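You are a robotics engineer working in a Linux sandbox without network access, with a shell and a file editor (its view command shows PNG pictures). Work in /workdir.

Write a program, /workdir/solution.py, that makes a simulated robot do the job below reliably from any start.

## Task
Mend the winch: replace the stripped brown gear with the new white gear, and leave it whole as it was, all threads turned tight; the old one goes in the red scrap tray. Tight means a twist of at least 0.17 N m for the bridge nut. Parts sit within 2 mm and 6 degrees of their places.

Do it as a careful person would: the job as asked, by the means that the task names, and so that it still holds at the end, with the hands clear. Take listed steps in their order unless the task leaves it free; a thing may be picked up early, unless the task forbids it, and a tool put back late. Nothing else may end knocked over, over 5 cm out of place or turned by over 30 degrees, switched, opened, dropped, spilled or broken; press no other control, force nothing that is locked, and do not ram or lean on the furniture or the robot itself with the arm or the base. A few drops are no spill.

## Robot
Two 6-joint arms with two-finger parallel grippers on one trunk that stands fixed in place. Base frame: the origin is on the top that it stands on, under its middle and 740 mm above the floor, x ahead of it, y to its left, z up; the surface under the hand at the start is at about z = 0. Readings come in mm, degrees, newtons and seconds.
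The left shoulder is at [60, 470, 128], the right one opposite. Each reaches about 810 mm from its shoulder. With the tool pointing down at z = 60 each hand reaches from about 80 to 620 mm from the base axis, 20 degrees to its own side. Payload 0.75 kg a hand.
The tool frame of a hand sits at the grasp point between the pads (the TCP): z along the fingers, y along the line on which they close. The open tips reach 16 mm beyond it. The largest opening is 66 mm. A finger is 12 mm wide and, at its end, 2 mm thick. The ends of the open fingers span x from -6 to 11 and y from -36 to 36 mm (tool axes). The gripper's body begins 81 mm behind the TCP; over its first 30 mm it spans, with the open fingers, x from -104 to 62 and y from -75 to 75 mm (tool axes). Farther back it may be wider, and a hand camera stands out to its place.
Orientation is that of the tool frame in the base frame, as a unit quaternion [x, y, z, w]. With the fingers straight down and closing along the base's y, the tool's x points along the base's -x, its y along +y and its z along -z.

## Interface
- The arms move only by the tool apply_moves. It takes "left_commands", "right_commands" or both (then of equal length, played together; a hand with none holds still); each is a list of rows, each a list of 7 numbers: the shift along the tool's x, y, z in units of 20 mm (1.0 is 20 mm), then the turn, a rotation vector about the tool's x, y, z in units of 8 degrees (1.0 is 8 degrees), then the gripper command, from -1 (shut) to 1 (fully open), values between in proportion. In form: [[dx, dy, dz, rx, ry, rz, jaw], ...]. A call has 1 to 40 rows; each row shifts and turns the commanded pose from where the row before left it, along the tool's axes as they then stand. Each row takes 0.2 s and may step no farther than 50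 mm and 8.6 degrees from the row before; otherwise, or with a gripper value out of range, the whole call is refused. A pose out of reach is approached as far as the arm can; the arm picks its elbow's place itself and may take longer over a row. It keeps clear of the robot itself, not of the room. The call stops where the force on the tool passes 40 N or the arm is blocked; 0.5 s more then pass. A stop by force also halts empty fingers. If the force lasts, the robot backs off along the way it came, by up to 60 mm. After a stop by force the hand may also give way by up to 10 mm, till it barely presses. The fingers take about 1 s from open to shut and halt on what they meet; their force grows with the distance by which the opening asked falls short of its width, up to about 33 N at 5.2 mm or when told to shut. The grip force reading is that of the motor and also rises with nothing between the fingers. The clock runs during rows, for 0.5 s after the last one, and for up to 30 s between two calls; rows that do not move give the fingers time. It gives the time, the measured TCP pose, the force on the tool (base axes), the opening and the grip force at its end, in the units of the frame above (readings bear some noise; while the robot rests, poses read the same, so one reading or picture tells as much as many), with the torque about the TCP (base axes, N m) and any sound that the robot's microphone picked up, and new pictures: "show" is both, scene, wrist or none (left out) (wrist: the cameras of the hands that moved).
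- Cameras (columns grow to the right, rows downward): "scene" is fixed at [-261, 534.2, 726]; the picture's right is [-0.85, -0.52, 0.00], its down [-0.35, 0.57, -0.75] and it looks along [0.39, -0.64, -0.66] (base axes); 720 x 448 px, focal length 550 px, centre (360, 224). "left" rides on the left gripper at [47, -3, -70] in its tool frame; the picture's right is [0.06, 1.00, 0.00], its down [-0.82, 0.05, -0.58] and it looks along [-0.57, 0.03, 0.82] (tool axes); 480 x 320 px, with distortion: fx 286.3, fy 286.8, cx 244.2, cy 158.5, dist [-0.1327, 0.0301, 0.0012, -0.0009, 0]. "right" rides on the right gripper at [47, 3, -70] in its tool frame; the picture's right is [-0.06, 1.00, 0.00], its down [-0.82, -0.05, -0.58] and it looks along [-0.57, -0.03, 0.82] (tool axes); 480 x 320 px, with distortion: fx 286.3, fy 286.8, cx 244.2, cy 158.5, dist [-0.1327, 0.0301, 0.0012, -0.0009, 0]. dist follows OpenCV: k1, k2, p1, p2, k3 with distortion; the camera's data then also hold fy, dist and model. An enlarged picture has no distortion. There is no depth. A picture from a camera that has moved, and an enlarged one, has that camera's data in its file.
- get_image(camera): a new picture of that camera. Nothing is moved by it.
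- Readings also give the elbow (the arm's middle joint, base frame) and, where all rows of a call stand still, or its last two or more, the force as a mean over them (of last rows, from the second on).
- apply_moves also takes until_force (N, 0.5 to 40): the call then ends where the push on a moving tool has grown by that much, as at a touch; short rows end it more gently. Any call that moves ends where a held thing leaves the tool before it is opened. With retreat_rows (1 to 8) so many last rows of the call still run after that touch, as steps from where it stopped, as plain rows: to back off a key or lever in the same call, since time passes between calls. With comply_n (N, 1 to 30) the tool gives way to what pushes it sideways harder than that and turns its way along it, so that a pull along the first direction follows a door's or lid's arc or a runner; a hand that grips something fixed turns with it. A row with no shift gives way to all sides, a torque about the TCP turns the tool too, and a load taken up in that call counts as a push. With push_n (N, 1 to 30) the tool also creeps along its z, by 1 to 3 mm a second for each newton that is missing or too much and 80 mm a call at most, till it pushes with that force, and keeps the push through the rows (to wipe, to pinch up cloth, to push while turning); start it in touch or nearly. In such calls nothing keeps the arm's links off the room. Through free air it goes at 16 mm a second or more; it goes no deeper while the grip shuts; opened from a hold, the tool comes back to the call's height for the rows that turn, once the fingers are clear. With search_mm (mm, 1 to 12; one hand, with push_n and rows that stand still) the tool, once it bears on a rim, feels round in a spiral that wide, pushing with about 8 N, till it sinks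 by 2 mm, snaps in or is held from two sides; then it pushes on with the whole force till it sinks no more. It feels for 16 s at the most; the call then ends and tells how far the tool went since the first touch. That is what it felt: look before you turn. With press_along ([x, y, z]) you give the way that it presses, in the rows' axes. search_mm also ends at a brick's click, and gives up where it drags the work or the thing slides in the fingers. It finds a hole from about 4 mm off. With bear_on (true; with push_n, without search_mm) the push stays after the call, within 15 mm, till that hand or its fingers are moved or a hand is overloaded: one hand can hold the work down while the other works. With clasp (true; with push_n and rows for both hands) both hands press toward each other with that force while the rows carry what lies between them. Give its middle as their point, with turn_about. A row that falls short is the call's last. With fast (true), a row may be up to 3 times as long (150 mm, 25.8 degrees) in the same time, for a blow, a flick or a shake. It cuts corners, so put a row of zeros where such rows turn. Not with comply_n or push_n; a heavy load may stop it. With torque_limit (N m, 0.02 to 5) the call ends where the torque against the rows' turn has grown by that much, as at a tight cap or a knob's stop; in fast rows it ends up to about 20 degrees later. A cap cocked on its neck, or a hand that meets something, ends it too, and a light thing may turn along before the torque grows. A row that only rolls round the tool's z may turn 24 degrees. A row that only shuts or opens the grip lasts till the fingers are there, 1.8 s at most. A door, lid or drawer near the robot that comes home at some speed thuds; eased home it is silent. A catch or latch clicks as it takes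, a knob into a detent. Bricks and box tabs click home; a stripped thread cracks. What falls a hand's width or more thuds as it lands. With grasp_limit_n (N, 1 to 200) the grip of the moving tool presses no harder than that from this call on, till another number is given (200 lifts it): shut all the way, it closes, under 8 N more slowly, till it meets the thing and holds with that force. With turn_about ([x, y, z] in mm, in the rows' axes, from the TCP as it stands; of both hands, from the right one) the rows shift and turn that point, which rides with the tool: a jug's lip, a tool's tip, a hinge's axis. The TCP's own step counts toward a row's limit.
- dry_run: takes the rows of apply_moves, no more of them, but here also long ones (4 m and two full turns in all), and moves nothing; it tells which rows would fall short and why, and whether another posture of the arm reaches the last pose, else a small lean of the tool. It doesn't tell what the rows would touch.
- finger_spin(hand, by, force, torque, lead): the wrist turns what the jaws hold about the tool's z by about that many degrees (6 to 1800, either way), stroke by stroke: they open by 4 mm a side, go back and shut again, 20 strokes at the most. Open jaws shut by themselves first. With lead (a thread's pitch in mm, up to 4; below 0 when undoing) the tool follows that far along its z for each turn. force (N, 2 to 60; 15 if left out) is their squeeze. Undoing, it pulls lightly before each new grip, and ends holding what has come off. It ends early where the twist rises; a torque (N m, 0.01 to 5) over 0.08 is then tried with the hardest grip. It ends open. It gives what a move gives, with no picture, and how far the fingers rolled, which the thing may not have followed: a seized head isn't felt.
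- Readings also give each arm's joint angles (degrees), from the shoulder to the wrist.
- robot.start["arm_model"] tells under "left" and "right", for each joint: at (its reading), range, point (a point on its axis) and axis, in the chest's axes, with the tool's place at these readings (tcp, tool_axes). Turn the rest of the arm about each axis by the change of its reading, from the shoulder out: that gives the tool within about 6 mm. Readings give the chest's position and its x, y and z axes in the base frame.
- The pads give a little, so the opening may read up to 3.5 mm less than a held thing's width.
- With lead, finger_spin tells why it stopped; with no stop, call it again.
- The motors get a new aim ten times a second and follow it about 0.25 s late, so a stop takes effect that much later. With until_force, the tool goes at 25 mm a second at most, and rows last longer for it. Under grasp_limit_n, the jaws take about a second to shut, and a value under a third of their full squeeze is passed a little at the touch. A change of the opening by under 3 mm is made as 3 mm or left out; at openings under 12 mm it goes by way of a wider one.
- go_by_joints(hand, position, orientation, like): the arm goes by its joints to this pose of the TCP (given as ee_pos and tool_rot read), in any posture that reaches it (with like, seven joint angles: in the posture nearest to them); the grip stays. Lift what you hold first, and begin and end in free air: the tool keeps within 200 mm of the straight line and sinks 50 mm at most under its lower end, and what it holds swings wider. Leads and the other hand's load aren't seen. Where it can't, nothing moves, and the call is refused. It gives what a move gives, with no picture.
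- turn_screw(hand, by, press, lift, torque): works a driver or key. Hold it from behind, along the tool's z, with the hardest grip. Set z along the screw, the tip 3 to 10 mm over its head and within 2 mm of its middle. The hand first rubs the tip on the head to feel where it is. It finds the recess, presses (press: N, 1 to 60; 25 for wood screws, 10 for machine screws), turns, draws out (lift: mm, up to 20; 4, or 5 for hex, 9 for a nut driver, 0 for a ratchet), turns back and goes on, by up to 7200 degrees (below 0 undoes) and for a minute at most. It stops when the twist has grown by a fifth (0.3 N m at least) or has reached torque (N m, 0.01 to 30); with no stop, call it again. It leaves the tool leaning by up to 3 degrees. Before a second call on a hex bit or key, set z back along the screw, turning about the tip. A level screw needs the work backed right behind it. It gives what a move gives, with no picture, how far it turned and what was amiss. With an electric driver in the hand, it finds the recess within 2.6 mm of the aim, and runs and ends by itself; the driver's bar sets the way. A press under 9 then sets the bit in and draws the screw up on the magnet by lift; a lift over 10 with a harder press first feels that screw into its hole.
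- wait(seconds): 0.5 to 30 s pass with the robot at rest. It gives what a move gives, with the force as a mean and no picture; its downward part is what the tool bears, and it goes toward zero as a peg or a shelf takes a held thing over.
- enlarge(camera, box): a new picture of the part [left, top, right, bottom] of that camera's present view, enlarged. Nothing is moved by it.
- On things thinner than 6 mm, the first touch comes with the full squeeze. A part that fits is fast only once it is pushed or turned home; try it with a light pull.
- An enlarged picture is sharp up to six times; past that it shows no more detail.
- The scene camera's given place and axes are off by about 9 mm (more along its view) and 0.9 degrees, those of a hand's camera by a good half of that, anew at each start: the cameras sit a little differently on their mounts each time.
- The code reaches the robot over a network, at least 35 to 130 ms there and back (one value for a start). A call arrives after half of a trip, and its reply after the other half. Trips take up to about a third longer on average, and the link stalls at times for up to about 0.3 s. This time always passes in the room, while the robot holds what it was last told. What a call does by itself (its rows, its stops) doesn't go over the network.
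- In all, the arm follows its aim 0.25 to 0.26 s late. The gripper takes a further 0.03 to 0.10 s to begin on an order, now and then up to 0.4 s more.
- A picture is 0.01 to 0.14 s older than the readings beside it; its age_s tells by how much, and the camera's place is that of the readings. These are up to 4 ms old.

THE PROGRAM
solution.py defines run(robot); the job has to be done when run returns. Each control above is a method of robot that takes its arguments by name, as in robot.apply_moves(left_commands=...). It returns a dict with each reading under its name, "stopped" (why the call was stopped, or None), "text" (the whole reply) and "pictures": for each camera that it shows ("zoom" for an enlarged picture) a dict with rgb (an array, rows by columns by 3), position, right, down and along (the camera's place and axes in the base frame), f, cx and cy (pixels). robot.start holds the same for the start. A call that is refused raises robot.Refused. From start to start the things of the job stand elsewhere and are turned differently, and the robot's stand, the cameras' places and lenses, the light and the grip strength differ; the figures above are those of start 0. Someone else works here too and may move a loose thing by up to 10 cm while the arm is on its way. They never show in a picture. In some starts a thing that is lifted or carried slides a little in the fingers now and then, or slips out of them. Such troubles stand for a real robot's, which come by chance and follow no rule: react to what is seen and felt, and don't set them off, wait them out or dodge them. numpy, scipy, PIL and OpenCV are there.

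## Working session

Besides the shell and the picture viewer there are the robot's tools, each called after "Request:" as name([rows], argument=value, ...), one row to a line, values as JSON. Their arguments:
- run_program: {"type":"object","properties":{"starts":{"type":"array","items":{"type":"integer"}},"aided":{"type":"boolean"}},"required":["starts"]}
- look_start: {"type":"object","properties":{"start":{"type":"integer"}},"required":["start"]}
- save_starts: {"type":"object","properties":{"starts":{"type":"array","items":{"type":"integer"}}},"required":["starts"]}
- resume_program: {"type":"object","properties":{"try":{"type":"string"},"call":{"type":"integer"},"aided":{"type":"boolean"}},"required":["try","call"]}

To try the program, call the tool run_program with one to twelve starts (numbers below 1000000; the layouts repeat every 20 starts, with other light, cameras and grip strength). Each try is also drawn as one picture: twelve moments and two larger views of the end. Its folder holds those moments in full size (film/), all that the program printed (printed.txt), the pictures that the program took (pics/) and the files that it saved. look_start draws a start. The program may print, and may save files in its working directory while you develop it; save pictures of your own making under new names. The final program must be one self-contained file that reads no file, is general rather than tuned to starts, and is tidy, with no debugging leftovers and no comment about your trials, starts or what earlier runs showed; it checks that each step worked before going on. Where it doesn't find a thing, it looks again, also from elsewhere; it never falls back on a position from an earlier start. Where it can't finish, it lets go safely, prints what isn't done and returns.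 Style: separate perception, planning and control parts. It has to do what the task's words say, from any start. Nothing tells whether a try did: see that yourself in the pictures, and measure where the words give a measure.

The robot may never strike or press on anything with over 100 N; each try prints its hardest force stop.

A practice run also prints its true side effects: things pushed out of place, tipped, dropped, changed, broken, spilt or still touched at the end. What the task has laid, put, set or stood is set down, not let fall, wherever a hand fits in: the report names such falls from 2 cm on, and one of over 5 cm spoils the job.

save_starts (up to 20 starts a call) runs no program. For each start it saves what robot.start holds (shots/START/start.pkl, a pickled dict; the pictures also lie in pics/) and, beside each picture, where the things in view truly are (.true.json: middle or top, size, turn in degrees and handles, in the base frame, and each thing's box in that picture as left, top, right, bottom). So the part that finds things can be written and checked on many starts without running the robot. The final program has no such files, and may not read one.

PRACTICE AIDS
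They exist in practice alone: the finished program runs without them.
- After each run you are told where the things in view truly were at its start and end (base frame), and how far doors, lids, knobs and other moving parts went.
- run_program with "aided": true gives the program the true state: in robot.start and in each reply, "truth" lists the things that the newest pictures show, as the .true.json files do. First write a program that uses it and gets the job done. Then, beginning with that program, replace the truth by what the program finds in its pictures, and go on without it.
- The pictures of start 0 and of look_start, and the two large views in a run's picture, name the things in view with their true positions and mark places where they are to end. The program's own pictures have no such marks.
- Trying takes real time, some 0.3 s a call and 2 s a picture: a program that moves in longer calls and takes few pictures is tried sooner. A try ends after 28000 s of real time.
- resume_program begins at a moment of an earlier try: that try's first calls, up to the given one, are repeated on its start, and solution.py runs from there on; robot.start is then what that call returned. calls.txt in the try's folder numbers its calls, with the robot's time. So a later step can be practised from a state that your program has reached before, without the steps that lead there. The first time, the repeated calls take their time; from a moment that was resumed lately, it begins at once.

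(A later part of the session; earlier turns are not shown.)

```bash
cd /workdir; cat src/10_geometry* src/20_shapes* src/25_model*
```

```text
import itertools

import cv2
import numpy as np
from scipy.optimize import least_squares
from scipy.spatial import ConvexHull
from scipy.spatial.transform import Rotation

# ============================================================================
# Geometry: poses are 4 x 4 matrices, lengths are mm, angles are degrees
# ============================================================================

EX, EY, EZ = np.eye(3)


def unit(v):
    return v / np.maximum(np.linalg.norm(v, axis=-1, keepdims=True), 1e-9)


def turn(vector):
    """Rotation matrix of a rotation vector."""
    return Rotation.from_rotvec(np.radians(vector)).as_matrix()


def turn_of(matrix):
    """Rotation vector of a rotation matrix."""
    return np.degrees(Rotation.from_matrix(matrix).as_rotvec())


def pose(position=(0, 0, 0), rotation=None):
    result = np.eye(4)
    result[:3, 3] = position
    if rotation is not None:
        result[:3, :3] = rotation
    return result


def upright(position, yaw=0.0):
    return pose(position, turn(EZ * yaw))


def inverse(frame):
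    return pose(-frame[:3, :3].T @ frame[:3, 3], frame[:3, :3].T)


def carry(frame, points):
    return np.asarray(points, float) @ frame[:3, :3].T + frame[:3, 3]


def shifted(frame, offset):
    return pose(offset) @ frame


def twisted(frame, twist):
    """The frame shifted by twist[:3] and turned about its origin by twist[3:]."""
    return pose(frame[:3, 3] + twist[:3], turn(twist[3:]) @ frame[:3, :3])


def twist_between(start, end):
    return np.r_[end[:3, 3] - start[:3, 3], turn_of(end[:3, :3] @ start[:3, :3].T)]


def yaw_of(frame):
    return float(np.degrees(np.arctan2(frame[1, 0], frame[0, 0])))


def tilt_of(frame):
    return float(np.degrees(np.arccos(np.clip(frame[2, 2], -1, 1))))


def wrapped(angle, period=360.0):
    return (angle + period / 2) % period - period / 2


def fingers_down(position, yaw, roll=0.0, pitch=0.0):
    """Tool pose with the camera looking toward yaw. The fingers point down, but for roll and pitch."""
    return pose(position, Rotation.from_euler("ZXY", [yaw, roll, pitch], degrees=True).as_matrix() * [-1, 1, -1])


def angles_of(tool):
    """The yaw, roll and pitch of a tool pose."""
    x, y, z = (tool[:3, :3] * [-1, 1, -1]).T
    return np.degrees([np.arctan2(-y[0], y[1]), np.arcsin(np.clip(y[2], -1, 1)), np.arctan2(-x[2], z[2])])


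def above(position, height):
    return np.array([position[0], position[1], height], float)


def apart(first, second):
    """The level distance between two frames."""
    return float(np.linalg.norm(first[:2, 3] - second[:2, 3]))


# ============================================================================
# Shapes: simple solids that give their edges and can be hit by rays
# ============================================================================

SKIN = 0.2


def slab(origin, rays, low, high):
    """Ray parameters at which rays enter and leave the range low..high of one axis."""
    rays = np.where(np.abs(rays) < 1e-9, 1e-9, rays)
    a, b = (low - origin) / rays, (high - origin) / rays
    return np.minimum(a, b), np.maximum(a, b)


def line_samples(start, end, step):
    start, end = np.asarray(start, float), np.asarray(end, float)
    count = max(2, int(np.linalg.norm(end - start) / step))
    share = (np.arange(count)[:, None] + 0.5) / count
    return start + share * (end - start), np.tile(unit(end - start), (count, 1))


def ring(count):
    angle = np.arange(count) * 2 * np.pi / count
    return np.c_[np.cos(angle), np.sin(angle), np.zeros(count)]


class Cylinder:
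    """An upright cylinder. Its edges are any of t(op rim), b(ottom rim) and s(ides)."""

    def __init__(self, x, y, radius, low, high, colour, edges="tbs", step=2.0):
        self.centre, self.radius, self.low, self.high = np.array([x, y], float), radius, low, high
        self.colour, self.kinds, self.step = colour, edges, step
        self.corners = np.concatenate([[x, y, z] + radius * ring(16) for z in (low, high)])

    def hit(self, origin, rays):
        x, y = origin[..., 0] - self.centre[0], origin[..., 1] - self.centre[1]
        a = np.maximum(rays[..., 0] ** 2 + rays[..., 1] ** 2, 1e-12)
        b = rays[..., 0] * x + rays[..., 1] * y
        square = b * b - a * (x * x + y * y - (self.radius - SKIN) ** 2)
        root = np.sqrt(np.maximum(square, 0))
        enter, leave = slab(origin[..., 2], rays[..., 2], self.low, self.high - SKIN)
        enter, leave = np.maximum(enter, (-b - root) / a), np.minimum(leave, (root - b) / a)
        return np.where((square > 0) & (enter < leave) & (enter > 0), enter, np.inf)

    def edges(self, eye):
        radial = ring(max(14, int(2 * np.pi * round(self.radius) / self.step)))
        for kind, z in (("t", self.high), ("b", self.low)):
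            if kind in self.kinds:
                yield np.r_[self.centre, z] + self.radius * radial, np.cross(EZ, radial)
        offset = eye[:2] - self.centre
        if "s" in self.kinds:
            spread = np.arccos(min(1.0, self.radius / max(np.linalg.norm(offset), 1e-6)))
            for side in np.arctan2(offset[1], offset[0]) + np.array([-spread, spread]):
                foot = self.centre + self.radius * np.array([np.cos(side), np.sin(side)])
                yield line_samples([*foot, self.low], [*foot, self.high], self.step)


class Block:
    """A box whose top edges are rounded by fillet and whose corners are left out over corner."""

    def __init__(self, low, high, colour, fillet=0.0, corner=2.0, edges="tb", step=3.0):
        self.low, self.high = np.array(low, float), np.array(high, float)
        self.colour, self.fillet, self.corner, self.kinds, self.step = colour, fillet, corner, edges, step
        self.corners = np.where(np.indices((2, 2, 2)).reshape(3, -1).T, self.high, self.low)

    def hit(self, origin, rays):
        skin = SKIN + 0.3 * self.fillet
        enter, leave = slab(origin, rays, self.low + [skin, skin, 0], self.high - skin)
        enter, leave = enter.max(-1), leave.min(-1)
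        return np.where((enter < leave) & (enter > 0), enter, np.inf)

    def edges(self, eye):
        for axis in (0, 1):
            for sign, place in ((-1, self.low[axis]), (1, self.high[axis])):
                outward = sign * np.eye(3)[axis]
                start, end = self.low + self.corner, self.high - self.corner
                start[axis] = end[axis] = place
                facing = sign * (eye[axis] - place) > 0
                if facing and "b" in self.kinds:
                    start[2] = end[2] = self.low[2]
                    yield line_samples(start, end, self.step)
                if "t" in self.kinds and not (facing and self.fillet):
                    start[2] = end[2] = self.high[2]
                    points, along = line_samples(start, end, self.step)
                    points -= self.fillet * (outward + EZ)
                    normal = unit(np.cross(along, eye - points))
                    yield points + self.fillet * normal * np.sign(normal @ (outward + EZ))[:, None], along


class Hull:
    """A convex solid, with edges between the listed pairs of its corners."""

    def __init__(self, corners, pairs, colour, step=1.0):
        self.corners, self.pairs, self.colour, self.step = np.array(corners, float), pairs, colour, step
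        self.faces = ConvexHull(self.corners).equations

    def hit(self, origin, rays):
        closing = rays @ self.faces[:, :3].T
        closing = np.where(np.abs(closing) < 1e-9, 1e-9, closing)
        distance = -(self.faces[:, :3] @ origin + self.faces[:, 3] + SKIN) / closing
        enter = np.where(closing < 0, distance, -np.inf).max(1)
        leave = np.where(closing > 0, distance, np.inf).min(1)
        return np.where((enter < leave) & (enter > 0), enter, np.inf)

    def edges(self, eye):
        for a, b in self.pairs:
            yield line_samples(self.corners[a], self.corners[b], self.step)


class Placed:
    """A solid that is set into another frame."""

    def __init__(self, solid, frame):
        self.solid, self.frame, self.back, self.colour = solid, frame, inverse(frame), solid.colour

    def hit(self, origin, rays):
        return self.solid.hit(carry(self.back, origin), rays @ self.frame[:3, :3])

    def edges(self, eye):
        for points, along in self.solid.edges(carry(self.back, eye)):
            yield carry(self.frame, points), along @ self.frame[:3, :3].T



# ============================================================================
# What the things look like. The winch's frame lies on the table under the
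# middle pin, with y toward the first gear and x toward the motor's side.
# ============================================================================

TABLE, BLUE, METAL, BLACK = (180, 168, 138), (70, 88, 112), (200, 200, 198), (48, 48, 47)
YELLOW, RED, GREEN, BROWN = (225, 180, 50), (170, 62, 55), (62, 125, 72), (130, 105, 72)
WHITE, BRASS, HOLE = (210, 206, 196), (165, 122, 40), (120, 120, 118)

TIP = np.array([2.5, 0.0, 16.0])
FINGER = np.array([(-5, 0, 0), (5, 0, 0), (5, 1.6, 0), (-5, 1.6, 0),
                   (-18.3, 3.7, -36), (18.3, 3.7, -36), (11.8, 18.1, -36), (-11.8, 18.1, -36)])
BODY = np.array([(x, y, -75) for x in np.linspace(-116, 74, 16) for y in np.linspace(-87, 87, 15)] + [(62, 0, -62)]
                + [(x, y, z) for x in (-45, 0, 45) for y in (-45, 0, 45) for z in (-150, -230)])


def both_fingers(points, opening):
    """Points of one finger, set on each side of the tool."""
    return [(points + [0, opening / 2, 0]) * [1, side, 1] + TIP for side in (-1, 1)]


def fingers(opening):
    """The ends of both fingers, in the tool's frame."""
    return [Hull(corners, [(0, 1), (0, 4), (2, 6)], BLACK) for corners in both_fingers(FINGER, opening)]


def finger_bulk(opening):
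    """Corners of two convex lumps a finger that hold all of it that the hand's camera sees."""
    blade = np.array([(-5, 0, 0), (5, 0, 0), (5, 1.6, 0), (-27.2, 6.2, -60), (16.3, 6.2, -60), (16.3, 29, -60)])
    root = np.array([(13, 3.7, -38), (13, 60, -38), (24, 5, -50), (24, 60, -50),
                     (24, 5, -66), (24, 60, -66), (-20, 6, -60), (-20, 60, -60)])
    return both_fingers(blade, opening) + both_fingers(root, opening)


def hand_points(opening):
    """Points on the fingers, and round the gripper's body and the wrist."""
    finger = np.concatenate([FINGER[:4] + share * (FINGER[4:] - FINGER[:4]) for share in np.linspace(0, 1.5, 7)])
    return np.concatenate([*both_fingers(finger, opening), BODY])


BASE, BASE_MIDDLE, TRAY = (200, 100), pose((12.75, 0, 0)), (140, 110)
STUD_Y, STUD_TOP, THREAD_TOP, PITCH = 86.0, 87.0, 86.0, 1.0
PIN_TOP, STUB_TOP, KEY_TOP = 78.5, 64.5, 93.0


def frame_solids():
    """The fixed parts of the winch."""
    solids = [Block([-37, -100, 0], [62.5, 100, 30], BLUE, fillet=2.5, corner=4, edges="t"),
              Block([-7.3, -118.2, 0], [32.7, 118.2, 2], METAL, corner=1, edges="t"),
              Cylinder(40.4, 40, 14.5, 31, 38.5, BRASS, ""), Cylinder(40.4, 40, 9.6, 31, 39.2, BRASS, "t")]
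    for y in (-STUD_Y, STUD_Y):
        solids += [Cylinder(0, y, 7, 30, 72, METAL), Cylinder(0, y, 2.95, 72, STUD_TOP - 1, HOLE, "s"),
                   Cylinder(0, y, 2.1, 80, STUD_TOP, METAL, "t")]
    for y, collar, top in ((40, 31, PIN_TOP), (0, 41, PIN_TOP), (-40, 51, STUB_TOP)):
        solids += [Cylinder(0, y, 6.9, 30, collar, BRASS), Cylinder(0, y, 2.95, collar, top - 2, HOLE, "s"),
                   Cylinder(0, y, 1.9, collar, top, METAL, "t")]
    return solids


def tray_solids():
    corner = np.array([TRAY[1] / 2, TRAY[0] / 2])
    sides = [sign * (corner - 4) * axis for axis in np.eye(2) for sign in (-1, 1)]
    return [Block([*-corner, 0], [*corner, 4], RED),
            *(Block([*(side - corner + abs(side)), 0], [*(side + corner - abs(side)), 28], RED) for side in sides)]


def gear_solids(colour, height):
    return [Cylinder(0, 0, 27.5, 0, 7.5, colour, ""), Cylinder(0, 0, 24.5, 0, 8, colour),
            Cylinder(0, 0, 14.5, 8, 19.5, colour, ""), Cylinder(0, 0, 7, 20, height, colour, "ts", 1.0)]


def output_gear_solids():
    return [Cylinder(0, 0, 27.5, 0, 7.5, RED, ""), Cylinder(0, 0, 24.5, 0, 8, RED),
            Cylinder(0, 0, 11, 8, 19.8, RED, "tb", 1.5), Cylinder(0, 0, 8.1, 20, 29.8, RED, "t", 1.5),
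            Cylinder(0, 0, 6.8, 30, 42, RED, "")]


def bridge_solids():
    return [Block([-15, -100, 0], [15, 100, 8], METAL, corner=8), Cylinder(0, -40, 8.25, 7, 8.01, HOLE, "t"),
            *(Cylinder(0, y, 3.2, 7, 8.01, HOLE, "t") for y in (-STUD_Y, 0, 40, STUD_Y))]


def drum_solids():
    return [Cylinder(0, 0, 19, 19, 22, YELLOW), Cylinder(0, 0, 15, 3, 19, YELLOW, "s"),
            Cylinder(0, 0, 19, 0, 3, YELLOW), Cylinder(0, 0, 6.4, -0.01, 1, BRASS, "b", 1.0)]


def nut_solids():
    return [Cylinder(0, 0, 12.1, 3.2, 14.8, BLACK, step=1.5), Cylinder(0, 0, 6.7, 0, 3.2, BLACK, "b", 1.0)]


class Part:
    """A part of the winch and where it is believed to be. Its frame lies in the middle of its foot.

    tone: the class of its colour; size: its length (0 if it is round), breadth and height;
    seat: its foot in the winch's frame; clear: the height of its foot when just off its pins;
    width: what the fingers take hold of; tips: how high above its foot the fingertips go;
    rests: the tilts at which it can lie still; twins: the turns after which it looks much the same.
    """

    def __init__(self, name, solids, tone, size, seat, clear, width, tips):
        self.name, self.solids, self.tone = name, solids, tone
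        self.length, self.breadth, self.height = size
        self.seat, self.clear, self.width, self.tips = pose(seat), clear, width, tips
        self.threaded, self.toothed = name.endswith("nut"), name.endswith("gear")
        self.middle = solids[0].corners.mean(0) if self.threaded or self.toothed else EZ * self.height / 2
        self.corners = np.concatenate([solid.corners for solid in solids])
        faces = ConvexHull(self.corners).equations
        self.rests = [0] if self.length else np.unique(np.rint(np.degrees(np.arccos(np.clip(-faces[:, 2], -1, 1)))))
        flip = pose(self.middle, turn(180 * (EZ if self.length else EX))) @ pose(-self.middle)
        self.twins = [np.eye(4)] if self.toothed else [np.eye(4), flip]
        self.swing = {"bridge": 0.8, "drum": 18.0}.get(name, 6.0)
        self.frame, self.fitted, self.gripped, self.in_hand = None, False, None, None
        self.aims = itertools.cycle((0.3, 1.0, -0.4))

    @property
    def standing(self):
        return tilt_of(self.frame) < 8

    @property
    def square(self):
        """Whether its axis lies along the fingers that hold it."""
        return tilt_of(self.in_hand) > 174

    def footing(self, frame):
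        """The upright frame under its middle that is level with its lowest point."""
        return upright(above(carry(frame, self.middle), carry(frame, self.corners)[:, 2].min()), yaw_of(frame))

    def resting(self, place, tilt):
        """Its frame when it lies on a place with that tilt."""
        frame = pose(rotation=turn(tilt * EX))
        return place @ inverse(self.footing(frame)) @ frame


def make_parts():
    parts = [Part("drum", drum_solids(), "yellow", (0, 38, 22), (0, -40, 81), KEY_TOP, 38, 8),
             Part("far nut", nut_solids(), "black", (0, 25, 15), (0, -STUD_Y, 80), STUD_TOP, 25, 5.5),
             Part("near nut", nut_solids(), "black", (0, 25, 15), (0, STUD_Y, 80), STUD_TOP, 25, 5.5),
             Part("bridge", bridge_solids(), "grey", (200, 30, 8), (0, 0, 72), KEY_TOP, 30, 1.5),
             Part("red gear", output_gear_solids(), "red", (0, 58, 42), (0, -40, 51), STUB_TOP, 22, 11),
             Part("green gear", gear_solids(GREEN, 30), "green", (0, 58, 30), (0, 0, 41), PIN_TOP, 14, 23),
             Part("brown gear", gear_solids(BROWN, 40), "brown", (0, 58, 40), (0, 40, 31), PIN_TOP, 14, 24),
             Part("white gear", gear_solids(WHITE, 40), "white", (0, 58, 40), (0, 40, 31), PIN_TOP, 14, 24)]
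    return {part.name: part for part in parts}
```

```bash
cd /workdir; cat src/30_vision* src/40_plan*
```

```text
# ============================================================================
# Perception: pictures, and the fitting of shapes to their edges
# ============================================================================

def camera_pose(data):
    axes = np.c_[data["right"], data["down"], data["along"]]
    return pose(data["position"], Rotation.from_matrix(axes).as_matrix())


class Picture:
    """A picture with its lens. Points are given in the camera's frame."""

    def __init__(self, data):
        self.rgb = np.asarray(data["rgb"]).astype(np.float32)
        self.smooth = cv2.GaussianBlur(self.rgb, (0, 0), 0.7)
        self.size = np.array(self.rgb.shape[1::-1])
        self.focal = np.array([data["f"], data.get("fy", data["f"])], float)
        self.centre = np.array([data["cx"], data["cy"]], float) - 0.5
        self.distortion = np.array(data.get("dist", np.zeros(5)), float)
        self.covered = np.zeros(self.rgb.shape[:2], np.uint8)

    def project(self, points):
        plane = points[..., :2] / np.maximum(points[..., 2:], 1.0)
        x, y = plane[..., 0], plane[..., 1]
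        k1, k2, p1, p2, k3 = self.distortion
        r2 = np.minimum(x * x + y * y, 2.0)
        gain = 1 + r2 * (k1 + r2 * (k2 + r2 * k3))
        bent = np.stack([x * gain + 2 * p1 * x * y + p2 * (r2 + 2 * x * x),
                         y * gain + p1 * (r2 + 2 * y * y) + 2 * p2 * x * y], -1)
        return bent * self.focal + self.centre

    def rays(self, pixels):
        pixels = np.asarray(pixels, float)
        rays = np.concatenate([(pixels - self.centre) / self.focal, np.ones_like(pixels[..., :1])], -1)
        if self.distortion.any():
            for _ in range(8):
                rays[..., :2] += (pixels - self.project(rays)) / self.focal
        return unit(rays)

    def shows(self, pixels, margin=2):
        """Which pixels lie in the picture and are not covered by the fingers."""
        inside = ((pixels >= margin) & (pixels <= self.size - 1 - margin)).all(-1)
        index = np.clip(np.rint(pixels), 0, self.size - 1).astype(int)
        return inside & (self.covered[index[..., 1], index[..., 0]] == 0)

    def cover(self, lumps):
        """Mark as covered what lies behind these convex lumps."""
        for lump in lumps:
            a, b = np.triu_indices(len(lump), 1)
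            points = (lump[a] + np.linspace(0, 1, 12)[:, None, None] * (lump[b] - lump[a])).reshape(-1, 3)
            points = points[(points[:, 2] > 8) & (np.linalg.norm(points[:, :2], axis=1) < 1.4 * points[:, 2])]
            if len(points) > 2:
                cv2.fillConvexPoly(self.covered, cv2.convexHull(np.rint(self.project(points)).astype(np.int32)), 1)
        self.covered = cv2.dilate(self.covered, np.ones((5, 5), np.uint8))

    def sample(self, pixels, image=None):
        """Values at a two-dimensional array of pixels."""
        image = self.smooth if image is None else image
        return cv2.remap(image, pixels.astype(np.float32), None, cv2.INTER_LINEAR, borderMode=cv2.BORDER_REPLICATE)


def cast(bodies, rays):
    """Distance to and colour of what each ray from the camera meets first.

    A body is a pair: its solids and its pose in the camera's frame.
    """
    depth = np.full(len(rays), np.inf)
    colour = np.tile(np.array(TABLE, float), (len(rays), 1))
    for solids, frame in bodies:
        eye, local = inverse(frame)[:3, 3], rays @ frame[:3, :3]
        for solid in solids:
            distance = solid.hit(eye, local)
            nearer = distance < depth
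            if nearer.any():
                depth[nearer], colour[nearer] = distance[nearer], solid.colour
    return depth, colour


class Outline:
    """The edge points of a body that a picture should show, with the colour step across each."""

    def __init__(self, picture, solids, frame, others=()):
        eye = inverse(frame)[:3, 3]
        pieces = [(p, t, np.full(len(p), i)) for i, solid in enumerate(solids) for p, t in solid.edges(eye)]
        points, along, owner = (np.concatenate(part) for part in zip(*pieces))
        seen = carry(frame, points)
        pixels = picture.project(seen)
        tangent = picture.project(carry(frame, points + 0.2 * along)) - pixels
        normal = unit(tangent)[:, ::-1] * [1, -1]
        bodies = [(solids, frame), *others]
        distance = np.linalg.norm(seen, axis=1)
        keep = (seen[:, 2] > 20) & picture.shows(pixels) & (cast(bodies, unit(seen))[0] > distance - 0.3)
        keep &= np.linalg.norm(tangent, axis=1) * distance > 0.05 * picture.focal[0]
        aside = normal * (0.7 * picture.focal[0] / distance)[:, None]
        before, after = (cast(bodies, picture.rays(pixels + side * aside))[1] for side in (-1, 1))
        self.points, self.pixels, self.normal, self.owner = points[keep], pixels[keep], normal[keep], owner[keep]
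        self.step = np.log((after[keep] + 15) / (before[keep] + 15))
        self.scale = picture.focal[0] / np.median(distance)

    def response(self, gradient):
        """How well relative colour gradients (point, place, channel) agree with the expected steps."""
        step_light = self.step.mean(1)
        step_hue = self.step - step_light[:, None]
        size = np.linalg.norm(step_hue, axis=1)
        light = gradient.mean(-1)
        hue = np.einsum("npc,nc->np", gradient, unit(step_hue))
        signed = light * np.sign(step_light)[:, None]
        light = np.where((np.abs(step_light) > 0.9)[:, None], np.maximum(signed, 0), np.abs(light))
        trust = np.clip(size / 0.4, 0, 1)[:, None]
        return np.maximum(0, 1.5 * trust * hue + (1 - 0.6 * trust) * light)

    def profiles(self, picture, reach):
        """Edge response along each point's normal, at whole pixels from -reach to reach."""
        offsets = np.arange(-reach - 1, reach + 2)
        line = self.pixels[:, None] + offsets[None, :, None] * self.normal[:, None]
        tangent = self.normal[:, None, ::-1] * [1, -1]
        colours = sum(picture.sample(line + k * tangent) for k in (-1.2, 0, 1.2)) / 3
        level = cv2.blur(colours, (7, 1), borderType=cv2.BORDER_REPLICATE)[:, 1:-1] + 20
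        response = self.response((colours[:, 2:] - colours[:, :-2]) / level)
        return response * picture.shows(line[:, 1:-1], 1)


def edge_peaks(response, count=4):
    """Places (in pixels from the middle) and strengths of the best few maxima of each profile."""
    left, middle, right = response[:, :-2], response[:, 1:-1], response[:, 2:]
    peaks = np.where((middle >= left) & (middle > right) & (left > 0) & (right > 0), middle, 0)
    order = np.argsort(-peaks, axis=1)[:, :count]
    left, middle, right, peaks = (np.take_along_axis(a, order, 1) for a in (left, middle, right, peaks))
    fine = 0.5 * (right - left) / np.maximum(2 * middle - left - right, 1e-6)
    return order + 1 - response.shape[1] // 2 + np.clip(fine, -0.5, 0.5), peaks


class Fit:
    """The pose of a body that best explains a picture's edges.

    The guess may be wrong by a shift and a turn in the axes of pivot, with the spreads in sigma.
    support is the share of the expected edge points that were found; covariance is the doubt that is left.
    """

    def __init__(self, picture, solids, guess, pivot, sigma, others=(), search=True):
        self.picture, self.solids, self.guess, self.pivot, self.others = picture, solids, guess, pivot, others
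        self.sigma = np.array(sigma, float)
        self.twist, self.covariance = np.zeros(6), np.diag(self.sigma ** 2)
        self.support, self.count = 0.0, 0
        for breadth in (1.0, 0.35) if search else ():
            self.search(breadth)
        for widths in ((2.5, 1.8, 1.3), (1.5, 1.0, 0.8, 0.7)):
            self.refine(widths)

    def moved(self, twist):
        return self.pivot @ twisted(np.eye(4), twist) @ inverse(self.pivot) @ self.guess

    @property
    def frame(self):
        return self.moved(self.twist)

    @property
    def evidence(self):
        """By how many the edge points that were found outnumber those that were not."""
        return self.count * (2 * self.support - 1)

    def linearise(self):
        """The outline at the present pose, and how far each part of a twist moves its points."""
        self.outline = outline = Outline(self.picture, self.solids, self.frame, self.others)
        self.count = len(outline.points)
        moves = [self.picture.project(carry(self.moved(self.twist + 0.05 * e), outline.points)) - outline.pixels
                 for e in np.eye(6)]
        return outline, np.einsum("kni,ni->nk", np.array(moves), outline.normal) / 0.05

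    def search(self, breadth):
        """Move to the best of many random twists, narrowing in on it."""
        outline, slope = self.linearise()
        if self.count < 12:
            return
        spread = breadth * self.sigma
        reach = int(np.clip(2.6 * np.percentile(np.linalg.norm(slope * spread, axis=1), 80), 5, 70))
        response = outline.profiles(self.picture, reach)
        response = (response / (response + 0.12)).astype(np.float32)
        rows = np.arange(self.count)[::max(1, self.count // 220)]
        random = np.random.default_rng(0)
        best = np.zeros((1, 6))
        for share in (1.0, 0.5, 0.3, 0.15, 0.08):
            blur = max(0.7, 0.1 * share * reach)
            table = cv2.GaussianBlur(cv2.dilate(response, np.ones((1, 2 * int(blur / 2) + 1))), (0, 1), blur)
            trials = best[random.integers(len(best), size=2500)] + random.normal(size=(2500, 6)) * spread * share
            trials[:len(best)] = best
            place = np.clip(np.rint(trials @ slope[rows].T).astype(int) + reach, 0, 2 * reach)
            score = table[rows, place].mean(1) - 0.003 * (((trials + self.twist) / self.sigma) ** 2).sum(1)
            best = trials[np.argsort(-score)[:max(1, int(60 * share))]]
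        self.twist = self.twist + best[0]

    def refine(self, widths):
        """Least squares on the nearest strong edges, with a window that narrows."""
        outline, slope = self.linearise()
        if self.count < 12:
            self.support = 0.0
            return
        places, strengths = edge_peaks(outline.profiles(self.picture, 7))
        strengths = strengths ** 2 / (strengths ** 2 + 0.07 ** 2)
        change, rows = np.zeros(6), np.arange(self.count)
        for width in np.repeat(widths, 2):
            misfit = places - (slope @ change)[:, None]
            merit = strengths * np.exp(-0.5 * (misfit / width) ** 2)
            choice = merit.argmax(1)
            weight = merit[rows, choice]
            information = (slope.T * weight) @ slope + np.diag(self.sigma ** -2.0)
            pull = slope.T @ (weight * misfit[rows, choice]) - (self.twist + change) / self.sigma ** 2
            change = change + np.linalg.solve(information, pull)
        self.twist = self.twist + change
        self.covariance = np.linalg.inv(information)
        self.weight, self.misfit = weight, misfit[rows, choice]
        self.support = float(np.mean(weight > 0.15))



# ============================================================================
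# Perception: the table from above, and things on it by their colour and size
# ============================================================================

CELL = 3.0
CELLS = np.stack(np.meshgrid(np.arange(-130, 630, CELL), np.arange(-620, 620, CELL), indexing="ij"), -1)


def cell_values(grid, points):
    """The values of a grid under these points."""
    index = np.clip(np.rint((points[..., :2] - CELLS[0, 0]) / CELL).astype(int), 0, np.array(grid.shape) - 1)
    return grid[index[..., 0], index[..., 1]]


def gap_to(points, frame, length, breadth):
    """How far points lie outside a rectangle that is long in the frame's y, or a disc if length is 0."""
    local = np.abs((points[..., :2] - frame[:2, 3]) @ turn(EZ * yaw_of(frame))[:2, :2])
    if not length:
        return np.linalg.norm(local, axis=-1) - breadth / 2
    outside = local - [breadth / 2, length / 2]
    return np.linalg.norm(np.maximum(outside, 0), axis=-1) + np.minimum(outside.max(-1), 0)


def gaps_from(mask):
    """The distance of each cell from the marked cells; it is below 0 inside them."""
    outside, inside = (cv2.distanceTransform(m.astype(np.uint8), cv2.DIST_L2, 5) for m in (~mask, mask))
    return CELL * (np.minimum(outside, 300) - inside)


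def opened(grid, size):
    """The grid without the peaks or marks that are narrower than size."""
    disc = cv2.getStructuringElement(cv2.MORPH_ELLIPSE, (int(size / CELL),) * 2)
    return cv2.morphologyEx(np.float32(grid), cv2.MORPH_OPEN, disc).astype(grid.dtype)


def colour_logs(picture):
    """For each pixel the logarithms of red over green, of blue over green, and of its brightness."""
    logs = np.log(cv2.GaussianBlur(picture.rgb, (0, 0), 1.0) + 12)
    return np.dstack([logs[..., 0] - logs[..., 1], logs[..., 2] - logs[..., 1], logs.mean(2)])


def table_tone(pictures):
    """The colour that the table has for a camera."""
    logs = np.concatenate([colour_logs(picture)[picture.covered == 0] for picture in pictures])
    red, blue, light = logs.T
    tan = logs[(light > 4.5) & (np.abs(red - 0.08) < 0.12) & (blue > -0.4) & (blue < -0.05)]
    tan = tan if len(tan) > 0.05 * len(logs) else logs
    return np.array([np.median(tan[:, 0]), np.percentile(tan[:, 1], 35), np.median(tan[:, 2])])


def colour_classes(picture, table):
    red, blue, light = np.moveaxis(colour_logs(picture) - table, -1, 0)
    red, blue = (hue / np.clip(-table[1] / 0.18, 0.7, 1.2) for hue in (red, blue))
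    neutral = (np.abs(red + 0.04) < 0.11) & (blue > 0.06) & (blue < 0.25)
    return {"table": (np.abs(red) < 0.07) & (np.abs(blue + 0.01) < 0.07) & (light > -1.3),
            "red": (red > 0.3) & (blue > -0.25), "green": (red < -0.2) & (blue < 0.1),
            "yellow": blue < -0.35, "blue": (blue > 0.22) & (red < -0.08),
            "brown": (red > 0.04) & (red < 0.3) & (blue < -0.06) & (blue > -0.35),
            "grey": neutral, "white": neutral & (light > -0.9), "black": (neutral & (light < -0.45)) | (light < -1.5)}


class View:
    """A picture of a hand's camera, with the readings that go with it."""

    def __init__(self, arm):
        self.arm, self.picture, self.reading, self.jacobian = arm, arm.picture(), arm.reading, arm.jacobian
        self.held = [(arm.held.solids, arm.mount @ arm.held.in_hand)] if arm.held else []
        self.classes = None

    @property
    def tool(self):
        return twisted(self.reading, self.arm.error.twist(self.reading, self.jacobian))

    @property
    def lens(self):
        """The change from the base's frame to the camera's."""
        return self.arm.mount @ inverse(self.tool)

    def shown(self, tone, pixels):
        """How much of a class of colour a two-dimensional array of pixels shows."""
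        self.classes = self.classes or colour_classes(self.picture, self.arm.table_tone)
        return self.picture.sample(pixels, self.classes[tone].astype(np.float32))

    def plan(self, tone, height):
        """Which cells show that colour at that height, and which cells are seen at all."""
        points = carry(self.lens, np.dstack([CELLS, np.zeros(CELLS.shape[:2]) + height]))
        pixels = self.picture.project(points)
        seen = self.picture.shows(pixels) & (np.linalg.norm(points[..., :2], axis=-1) < 1.3 * points[..., 2])
        if self.held:
            seen[seen] = np.isinf(cast(self.held, unit(points[seen]))[0])
        return self.shown(tone, pixels) * seen, seen.astype(np.float32)


def shapes_in(view, tone, length, breadth, height, allowed=True, count=3):
    """The likeliest places of a disc or rectangle of one colour: pairs of a score up to 1 and a frame on the table."""
    values, seen = view.plan(tone, height)
    around = -1.2 * values - 0.3 * (seen - values - view.plan("table", height)[0])
    reach = int(np.hypot(length, breadth) / 2 / CELL) + 6
    offsets = CELL * (np.stack(np.mgrid[:2 * reach + 1, :2 * reach + 1], -1) - reach)
    yaws, scores = np.arange(0, 180, 5) if length else [0], []
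    for yaw in yaws:
        gap, score = gap_to(offsets, upright((0, 0, 0), yaw), length, breadth), 0
        for grid, zone in ((values, gap < 0), (around, (gap > 4) & (gap < 14))):
            total, share = (cv2.filter2D(g, -1, np.float32(zone / zone.sum()), borderType=cv2.BORDER_CONSTANT)
                            for g in (grid, seen))
            score = score + total / (0.8 * share + 0.2)
        scores.append(score)
    best, found = np.max(scores, 0) * allowed, []
    for _ in range(count):
        cell = np.unravel_index(best.argmax(), best.shape)
        if best[cell] < 0.15:
            break
        found.append((float(best[cell]), upright([*CELLS[cell], 0], yaws[np.argmax([s[cell] for s in scores])])))
        best = best * (np.linalg.norm(CELLS - CELLS[cell], axis=-1) > max(breadth, 0.2 * length))
    return found


class Patch:
    """The rays of a view round a part, and whether each shows its colour. Known things hide it or may look alike."""

    def __init__(self, view, part, frame, margin, known):
        lens, self.part = view.lens, part
        radius, step = max(part.length, part.breadth) / 2 + margin, max(part.breadth, part.length / 4) / 16
        offsets = np.mgrid[-radius:radius:step, -radius:radius:step, :1].reshape(3, -1).T
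        points = carry(lens @ frame, part.middle) + offsets[np.linalg.norm(offsets, axis=1) < radius]
        pixels = view.picture.project(points)
        seen = view.picture.shows(pixels) & (np.linalg.norm(points[:, :2], axis=1) < 1.3 * points[:, 2])
        rays, shown = unit(points[seen]), view.shown(part.tone, pixels[None])[0, seen]
        self.depth, colour = cast([(solids, lens @ place) for solids, place in known], rays)
        ratio = np.log(colour / part.solids[0].colour)
        alike = np.isfinite(self.depth) & (ratio.std(1) < 0.12) & (np.abs(ratio.mean(1)) < 1)
        self.eye, self.rays = inverse(lens)[:3, 3], rays @ lens[:3, :3]
        self.wanted, self.unwanted = shown * ~alike, 1 - shown

    def areas(self, frames):
        """For each frame, the area that the part's shape and its colour have in common, and that they cover."""
        turns = frames[:, :3, :3]
        eyes, rays = (self.eye - frames[:, None, :3, 3]) @ turns, self.rays @ turns
        hit = np.any([solid.hit(eyes, rays) < self.depth for solid in self.part.solids], 0)
        return np.array([hit @ self.wanted, self.wanted.sum() + hit @ self.unwanted + 5])


def overlap(patches, frames):
    """How well the part's shape covers its colour at each of these frames, up to 1."""
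    common, covered = sum(patch.areas(frames) for patch in patches)
    return common / covered


def best_overlap(patches, frame, sigma):
    """The frame with the best overlap round this one, for these spreads of shifts and turns."""
    random, middle, best = np.random.default_rng(0), pose(patches[0].part.middle), frame[None]
    shift, swing = np.array(sigma[:3]), np.array(sigma[3:])
    for share in 0.8 ** np.arange(8 + 3 * np.count_nonzero(swing)):
        trials = best[random.integers(len(best), size=100 + 60 * np.count_nonzero(swing))] @ middle
        spread = random.normal(size=(len(trials), 6)) * random.uniform(0.3, 1, (len(trials), 1)) * share
        trials[:, :3, 3] += spread[:, :3] * shift
        trials[:, :3, :3] = turn(spread[:, 3:] * swing * share ** 0.5) @ trials[:, :3, :3]
        trials = np.concatenate([best, trials @ inverse(middle)])
        moved = np.linalg.norm((trials - frame)[:, :3] @ middle[:, 3] / shift, axis=1)
        best = trials[np.argsort(0.01 * moved ** 2 - overlap(patches, trials))[:int(4 + 26 * share)]]
    return best[0]
```

```bash
cd /workdir; cat src/50_world* src/60_planning*
```

```text
# ============================================================================
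# Perception: where the winch, the tray and the parts are
# ============================================================================

class World:
    """What is believed about the things on the table."""

    SEEN, FOUND = 0.68, 0.78

    def __init__(self, shoulders):
        self.winch, self.tray, self.fixed, self.parts = None, None, frame_solids(), make_parts()
        self.off_robot = np.linalg.norm(CELLS, axis=-1) > 60
        for shoulder in shoulders:
            self.off_robot &= np.linalg.norm(CELLS - shoulder[:2], axis=-1) > 105
        self.in_reach = np.min([np.linalg.norm(CELLS - shoulder[:2], axis=-1) for shoulder in shoulders], 0) < 580
        self.bare = np.zeros(CELLS.shape[:2], bool)
        self.tall_gap = np.full(CELLS.shape[:2], 300.0)
        for part in self.parts.values():
            part.fitted = part.name != "white gear"

    def seat(self, part):
        return self.winch @ part.seat

    def winch_solids(self, without=None):
        """The winch as it stands, in its own frame."""
        return self.fixed + [Placed(solid, part.seat if self.winch is None else inverse(self.winch) @ part.frame)
                             for part in self.parts.values() if part.fitted and part is not without
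                             for solid in part.solids]

    def base_gap(self, points):
        return gap_to(points, self.winch @ BASE_MIDDLE, BASE[0] + 20, BASE[1])

    def loose(self, without):
        """The other parts that are known to lie about."""
        return [part for part in self.parts.values() if not (part is without or part.fitted or part.frame is None)]

    def bodies(self, without):
        """The solids and the frame of each other thing that is known."""
        return [(self.winch_solids(without), self.winch), (tray_solids(), self.tray),
                *((part.solids, part.frame) for part in self.loose(without))]

    def relief(self, without):
        """How high the other things that are known stand over each cell."""
        heights = np.zeros(CELLS.shape[:2], np.float32)
        for solids, frame in self.bodies(without):
            near = np.linalg.norm(CELLS - frame[:2, 3], axis=-1) < 130
            eyes = carry(inverse(frame), np.insert(CELLS[near], 2, 200, axis=1))
            depth = np.min([solid.hit(eyes, -frame[2, :3]) for solid in solids], 0)
            heights[near] = np.maximum(heights[near], 200 - depth)
        return heights

    def calibrate(self, arm):
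        """Find from the fingers how the camera sits on the hand."""
        picture = arm.picture()
        picture.covered[:] = 0
        fit = Fit(picture, fingers(arm.opening), arm.mount, arm.mount @ pose(TIP), [6, 6, 6, 0.4, 0.4, 0.4])
        if fit.support > 0.75:
            arm.mount, arm.calibrated = fit.frame, True

    def find_winch(self, views):
        """Place the winch by all the views that show it, and let them teach the arms."""
        sightings = []
        for view in views:
            guesses = [view.lens @ frame @ upright((0, 0, 0), yaw) @ inverse(BASE_MIDDLE)
                       for _, frame in shapes_in(view, "blue", *BASE, 30, count=1) for yaw in (0, 180)]
            fits = [Fit(view.picture, self.winch_solids(), guess, guess, [7, 9, 5, 2.5, 2.5, 4]) for guess in guesses]
            fit = max(fits, key=lambda fit: fit.support, default=None)
            if fit and fit.support > 0.72 and fit.count > 330:
                sightings.append((view, fit, inverse(view.lens) @ fit.frame))
        if not sightings:
            return False
        likeliest = max(sightings, key=lambda sighting: sighting[1].support * sighting[1].count)[2]
        sightings = [(view, fit, inverse(fit.frame) @ view.arm.mount) for view, fit, frame in sightings
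                     if np.linalg.norm(twist_between(frame, likeliest) / [130, 130, 90, 30, 30, 30]) < 1]

        def misfit(place):
            winch = upright([*place[:2], 0], place[2])
            return np.concatenate([twist_between(view.reading, winch @ tool) / [8, 8, 8, 3, 3, 4]
                                   for view, _, tool in sightings])

        place = least_squares(misfit, [*likeliest[:2, 3], yaw_of(likeliest)]).x
        self.winch = upright([*place[:2], 0], place[2])
        for view, fit, tool in sightings:
            view.arm.error.learn(view.reading, view.jacobian, self.winch @ tool, np.diag([2, 2, 2, 0.5, 0.5, 0.3]) ** 2)
        for part in self.parts.values():
            part.frame = self.seat(part) if part.fitted else None
        for view in views:
            if view not in [sighting[0] for sighting in sightings]:
                self.sight_winch(view, 0.72)
        return True

    def map_table(self, views):
        """Mark what is bare table, and what is large enough to be tall."""
        bare, seen = (sum(grids) for grids in zip(*(view.plan("table", 0) for view in views)))
        taken = opened(bare < np.maximum(0.6, 0.3 * seen), 9)
        self.bare = ~taken & self.off_robot
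        taken &= (seen > 0) & (self.base_gap(CELLS) > 25) & (gap_to(CELLS, self.tray, *TRAY) > 25)
        _, labels, sizes, _ = cv2.connectedComponentsWithStats(np.uint8(taken & (np.linalg.norm(CELLS, axis=-1) > 120)))
        large = (labels > 0) & (sizes[labels, cv2.CC_STAT_AREA] * CELL ** 2 > 9000)
        self.tall_gap = gaps_from(opened(~opened(~large, 105), 45))

    def find_tray(self, views):
        """Place the tray by the view that shows it best."""
        found = [shape for view in views for shape in shapes_in(view, "red", *TRAY, 20, count=1)]
        score, frame = max(found, key=lambda shape: shape[0], default=(0, None))
        if score > 0.55:
            self.tray = frame
        return score > 0.55

    def sight_winch(self, view, support=0.58):
        """Correct the belief about the tool's pose by the winch."""
        arm, lens = view.arm, view.lens
        sigma = np.maximum(arm.error.spread(view.reading, view.jacobian), [2.5, 2.5, 2.5, 0.8, 0.8, 0.8])
        fit = Fit(view.picture, self.winch_solids(), lens @ self.winch, lens @ pose(view.tool[:3, 3]), sigma, view.held)
        if fit.support < support or fit.count < 40:
            return False
        arm.error.learn(view.reading, view.jacobian, self.winch @ inverse(fit.frame) @ arm.mount, fit.covariance)
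        return True

    def sight_held(self, view):
        """Correct the belief about how the part lies in the fingers; only plain evidence shows that it has slid."""
        arm, part = view.arm, view.arm.held
        winch = [(self.winch_solids(), view.lens @ self.winch)]
        fit, slid = (Fit(view.picture, part.solids, arm.mount @ part.gripped, arm.mount @ pose(TIP), sigma, winch)
                     for sigma in ([0.8, 0.3, 0.8, 0.3, 0.3, 0.5], [3, 0.5, 3, 1, 6, 1]))
        if slid.support > 0.6 and slid.evidence > fit.evidence + 0.24 * fit.count:
            fit, part.gripped = slid, inverse(arm.mount) @ slid.frame
        if fit.support > 0.5:
            part.in_hand = inverse(arm.mount) @ fit.frame
            view.held = [(part.solids, fit.frame)]
        return fit.support > 0.5

    def fit_edges(self, view, part, frame, sigma=None):
        lens, sigma = view.lens, sigma or [3, 3, 2] + ([0.7, 0.7, 1.5] if tilt_of(frame) < 8 else [3, 3, 3])
        others = [(solids, lens @ place) for solids, place in self.bodies(part)]
        return Fit(view.picture, part.solids, lens @ frame, lens @ frame, sigma, others)

    def fit_part(self, view, part, frame, sigma=None):
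        """Fit a part near this frame. Gives a merit, from its edges and its colour, and the better frame."""
        fit = self.fit_edges(view, part, frame, sigma)
        frame = inverse(view.lens) @ fit.frame
        colour = overlap([Patch(view, part, frame, 12, self.bodies(part))], frame[None])[0]
        return fit.support * min(1.0, fit.count / 30) + 0.4 * min(colour, 0.8), frame

    def way_round(self, views, part, frame):
        """The frame or its twin, whichever the edges speak for. A faint edge often goes unseen."""
        def evidence(twin):
            fits = [self.fit_edges(view, part, frame @ twin) for view in views]
            return sum(fit.count * (fit.support - 0.25) for fit in fits)

        return frame @ max(part.twins, key=evidence)

    def height_on_pins(self, view, part):
        """How high a part is seen over its seat, or None if it is not seen there."""
        merit, frame = self.fit_part(view, part, shifted(self.seat(part), 3 * EZ), [0.6, 0.6, 4, 0.7, 0.7, 0.5])
        return max(frame[2, 3] - part.seat[2, 3], 0) if merit > self.SEEN else None

    def sight_loose(self, view, part):
        """Correct the belief about a loose part. Tells whether it is seen near where it was."""
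        before = part.frame
        merit, frame = self.fit_part(view, part, before)
        if merit < self.SEEN and part.standing:
            merit, frame = self.find_standing(view, part, before)
            if merit < self.FOUND:
                return False
            frame = self.way_round([view], part, frame)
        if merit > self.SEEN:
            part.frame = frame
        return merit > self.SEEN and apart(before, frame) < 20

    def sight_neighbours(self, view, part):
        """Correct the beliefs about the loose parts near this one, as it may have pushed them."""
        for other in self.loose(part):
            if gap_to(other.frame[:3, 3], part.frame, part.length, part.breadth) < 60:
                self.sight_loose(view, other)

    def likely_places(self, views, part):
        """Where the part's colour and size show: pairs of a score and a frame, the best first."""
        allowed = self.off_robot & self.in_reach & (self.tall_gap > 0)
        ground = opened(self.relief(part), 21)
        for other in self.parts.values():
            if other is not part and other.frame is not None and other.tone == part.tone:
                allowed &= gap_to(CELLS, other.frame, other.length, other.breadth) > 0
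        if part.tone == "red":
            allowed &= gap_to(CELLS, self.tray, *TRAY) > 0
        found = [shape for view in views
                 for shape in shapes_in(view, part.tone, part.length, part.breadth, ground + 8, allowed)]
        found.sort(key=lambda shape: -shape[0])
        places = []
        while found:
            frame = found[0][1]
            alike = [apart(other, frame) < 25 for _, other in found]
            scores = [score for (score, _), same in zip(found, alike) if same][:3]
            places.append((sum(scores) / min(3, len(views)), shifted(frame, cell_values(ground, frame[:3, 3]) * EZ)))
            found = [shape for shape, same in zip(found, alike) if not same]
        return sorted(places, key=lambda place: -place[0])

    def coloured_spots(self, view, part):
        """The likely places at which no known thing explains the part's colour."""
        known = self.bodies(part)
        return [frame for _, frame in self.likely_places([view], part)
                if Patch(view, part, frame, 0, known).wanted.sum() > 40]

    def find_standing(self, view, part, place):
        """Look at a place and all over a picture for a part that stands upright. Gives a merit and a frame."""
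        guesses = [part.footing(place), *self.coloured_spots(view, part)]
        fits = [self.fit_part(view, part, guess, [4, 9 if part.length else 4, 3, 1, 1, 3]) for guess in guesses]
        return max(fits, key=lambda fit: fit[0])

    def recognise(self, views, part, spot):
        """Find how a part lies near a spot: at rest on a level, or else propped up. Gives a merit and a frame."""
        patches = [Patch(view, part, spot, 30, self.bodies(part)) for view in views]
        swing, options = 12 if part.length else 90, []
        guesses = [(spot, 0.0), (best_overlap(patches, part.resting(spot, 0), [12, 12, 12] + [swing] * 3), 0.1)]
        guesses += [(best_overlap(patches, part.resting(spot, tilt), [12, 12, 3, 0, 0, 2 * swing]), 0.0)
                    for tilt in part.rests]
        for guess, doubt in guesses:
            fits = [self.fit_part(view, part, guess) for view in views]
            options.append((np.mean([merit for merit, _ in fits]) - doubt, max(fits, key=lambda fit: fit[0])[1]))
        merit, frame = max(options, key=lambda option: option[0])
        return merit, self.way_round(views, part, frame)


# ============================================================================
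# Planning: which arm, which way round, and where to put things
# ============================================================================

CRUISE, HIGH, MAST_GAP = 148.0, 320.0, 150.0
ROLLS, PITCHES = (-30.0, 30.0), (-45.0, 35.0)


class Setback(Exception):
    """A step did not work, and may be tried again."""


def arms_for(arms, *frames):
    """The arms that can carry something over all these places, the one that stretches least first."""
    def stretch(arm, position):
        return arm.stretch(fingers_down(above(position, CRUISE), arm.heading(position)))

    stretches = {arm: max(stretch(arm, frame[:3, 3]) for frame in frames) for arm in arms}
    return sorted((arm for arm in arms if stretches[arm] < arm.STRETCH), key=stretches.get)


def lookout(arm, aside=400, ahead=230):
    """A pose high over the arm's own side, from which its camera looks across the table."""
    side = np.sign(arm.kinematics.shoulder[1])
    return fingers_down((ahead, side * aside, HIGH), -90 * side)


def route(arm, target):
    """Poses that lead up, over all that stands on the table and round the mast, and down to target."""
    tool = arm.tool
    start, end = (above(frame[:3, 3], max(frame[2, 3], CRUISE)) for frame in (tool, target))
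    first, last = (np.r_[arm.roll_at(frame), angles_of(frame)[1:]] for frame in (tool, target))
    least = min(MAST_GAP, np.linalg.norm(start[:2]), np.linalg.norm(end[:2]))
    poses = [shifted(tool, start - tool[:3, 3])]
    for share in (0.25, 0.5, 0.75):
        point = start + share * (end - start)
        point[:2] *= max(1.0, least / np.linalg.norm(point[:2]))
        poses.append(fingers_down(point, *(first + share * (last - first) + [arm.heading(point), 0, 0])))
    return poses + [shifted(target, end - target[:3, 3]), target]


class Grasp:
    """A way to take hold of a part: along its axis if slant is 0, or else across its breadth.

    yaw is the way that the camera looks, and along shifts the fingers on a long part.
    """

    def __init__(self, part, yaw, slant=0.0, along=0.0):
        self.part, self.width = part, part.breadth if slant else part.width
        axis = part.frame[:3, 2]
        lean = turn(unit(np.cross(EZ, axis)) * tilt_of(part.frame) * (not part.standing))
        self.axes = pose(rotation=lean) @ fingers_down((0, 0, 0), yaw, 0, slant)
        self.point = part.middle if slant else np.array([0, along, part.tips])
        self.reach = TIP[2] - 5 * bool(slant)
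        self.depth = 8 + (part.breadth / 2 + 5 if slant else part.height - part.tips)

    def tool(self, back=0.0):
        """The tool's pose, that far back along the fingers."""
        return shifted(self.axes, carry(self.part.frame, self.point)) @ pose((0, 0, -self.reach - back))


class Planner:
    """Chooses how one arm handles one part, clear of all else that is known."""

    def __init__(self, world, arm, part):
        self.world, self.arm, self.part, self.relief = world, arm, part, world.relief(part)
        self.heights = cv2.GaussianBlur(cv2.dilate(self.relief, np.ones((3, 3))), (0, 0), 0.8)
        self.heights = np.maximum(self.heights, 3.5 * (25 - world.tall_gap))

    def awkwardness(self, tool, width):
        """A cost for a pose of the open hand: how deep it goes into things or the mast, and the arm's strain."""
        points = carry(tool, hand_points(min(width + 22, self.arm.OPEN)))
        clash = (cell_values(self.heights, points) - points[:, 2]).max()
        mast = 22 - np.linalg.norm(points[:, :2], axis=1).min()
        return max(clash, 0) + 2 * max(mast, 0) + self.arm.strain(tool)

    def yaws(self, frame, on_pins=False):
        """The ways that the camera may look at the part: along the bridge or the row of pins, or else any way."""
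        if self.part.length or (on_pins and not self.part.threaded):
            return yaw_of(frame) + np.array([90, -90])
        return self.arm.heading(frame[:3, 3]) + np.arange(-165, 181, 15)

    def grasp(self, goal=None):
        """The best way to take hold of the part, which is to go to goal."""
        part, options = self.part, []
        slants = [0] if part.standing or part.length else np.arange(-170, 180, 10)
        alongs = [0, -30, 30, -60, 60] if part.length and not part.fitted else [0]
        for yaw, slant, along in itertools.product(self.yaws(part.frame, part.fitted), slants, alongs):
            grasp = Grasp(part, yaw, slant, along)
            tool = grasp.tool()
            lean = angles_of(tool)[1:]
            if np.array_equal(lean, np.clip(lean, *np.transpose([ROLLS, PITCHES]))):
                cost = self.awkwardness(tool, grasp.width) + 0.1 * (np.abs(lean).sum() + abs(along))
                cost += 15 * bool(slant) + 0.5 * abs(slant - np.clip(slant, *PITCHES))
                if part.length and goal is not None:
                    cost += 0.3 * self.arm.strain(goal @ inverse(part.frame) @ tool)
                options.append((cost, grasp))
        cost, grasp = min(options, key=lambda option: option[0], default=(np.inf, None))
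        if cost > self.arm.TOO_HARD:
            raise Setback(f"the hand cannot get at the {part.name}")
        return grasp

    def stroke(self):
        """The lowest and highest yaw between which the hand can turn a nut."""
        place = carry(self.world.seat(self.part), (0, 0, self.part.tips + TIP[2]))
        yaws = self.arm.heading(place) + np.arange(-160, 161, 10)
        costs = np.array([self.awkwardness(fingers_down(place, yaw), self.part.width) for yaw in yaws])
        for steps in (24, 20, 16, 12, 8):
            worst = np.array([costs[first:first + steps + 1].max() for first in range(len(yaws) - steps)])
            if worst.min() < costs.min() + 6:
                break
        return yaws[worst.argmin()], yaws[worst.argmin() + steps]

    def vantage(self, frame, yaws):
        """A pose with one of these yaws from which the hand's camera has a good view of a place."""
        options = [(fingers_down(above(frame[:3, 3], CRUISE + rise), yaw) @ pose((back, 0, 0)), cost)
                   for yaw in yaws for back, rise, cost in ((40, 0, 0), (0, 0, 8), (0, 80, 16))]
        return min(options, key=lambda option: self.awkwardness(option[0], 0) + option[1])[0]

    def vantages(self, frame):
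        """Up to three poses from which the hand's camera sees a place from different sides."""
        yaws, tools = self.yaws(frame), []
        while len(yaws) and len(tools) < 3:
            tools.append(self.vantage(frame, yaws))
            yaws = yaws[np.abs(wrapped(yaws - angles_of(tools[-1])[0])) > 40]
        return [tool for tool in tools if self.awkwardness(tool, 0) < 30] or tools[:1]

    def holding(self, place, yaw):
        """The tool's pose that holds the part on this place, as upright as the hand can hold it."""
        part = self.part
        own_yaw, roll, pitch = angles_of(place @ inverse(part.in_hand))
        tool = fingers_down((0, 0, 0), own_yaw if part.length else yaw, np.clip(roll, *ROLLS), np.clip(pitch, *PITCHES))
        return shifted(tool, place[:3, 3] - part.footing(tool @ part.in_hand)[:3, 3])

    def best_yaw(self, place, on_pins=False):
        """The best way round to hold the part on this place, and its cost."""
        options = [(self.awkwardness(self.holding(place, yaw), self.part.width), yaw)
                   for yaw in self.yaws(place, on_pins)]
        return min(options)[::-1]

    def resting_place(self, arms, near):
        """A free place on the table for the part that is held, in reach of all these arms.

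        Unless the part is to change hands, it leaves free the strip in the middle where that can be done.
        """
        world, part, options = self.world, self.part, []
        gap = gaps_from(~world.bare | (self.relief > 0))
        spans = [np.linalg.norm(CELLS - arm.kinematics.shoulder[:2], axis=-1) for arm in arms]
        shortfalls = [(1, np.max(spans, 0) - 430), (10, 240 - np.min(spans, 0)), (10, 20 - CELLS[..., 0]),
                      (10, MAST_GAP - np.linalg.norm(CELLS, axis=-1)), (5, 140 - world.tall_gap),
                      (6 * (part.tips < 20), 125 - gap_to(CELLS, world.winch, 200, 0))]
        cost = sum(weight * np.maximum(shortfall, 0) for weight, shortfall in shortfalls)
        cost += np.linalg.norm(CELLS - near[:2, 3], axis=-1) + 0.7 * np.max(spans, 0)
        for swing in range(-90, 91, 30) if part.length else [0]:
            yaw = yaw_of(world.winch) + swing
            spine = np.linspace(-0.5, 0.5, 11)[:, None] * part.length * turn(EZ * yaw)[:2, 1]
            room = np.min([cell_values(gap, CELLS + offset) for offset in spine], 0) - part.breadth / 2
            strip = 50 + part.breadth / 2 + abs(spine[0, 1]) - np.abs(CELLS[..., 1])
            total = cost + 6 * np.maximum(38 - room, 0) + 3 * np.maximum(strip, 0) * (len(arms) == 1) + abs(swing)
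            total[(room < 12) | (np.max(spans, 0) > 540)] = np.inf
            for _ in range(2 if part.length else 6):
                cell = np.unravel_index(total.argmin(), total.shape)
                place = upright([*CELLS[cell], 0], yaw)
                if len(arms_for(arms, place)) == len(arms):
                    options.append((total[cell] + 10 * self.best_yaw(place)[1], place))
                total[np.linalg.norm(CELLS - CELLS[cell], axis=-1) < 25] = np.inf
        total, place = min(options, key=lambda option: option[0], default=(np.inf, None))
        if total == np.inf:
            raise Setback(f"there is no room for the {part.name}")
        return place
```

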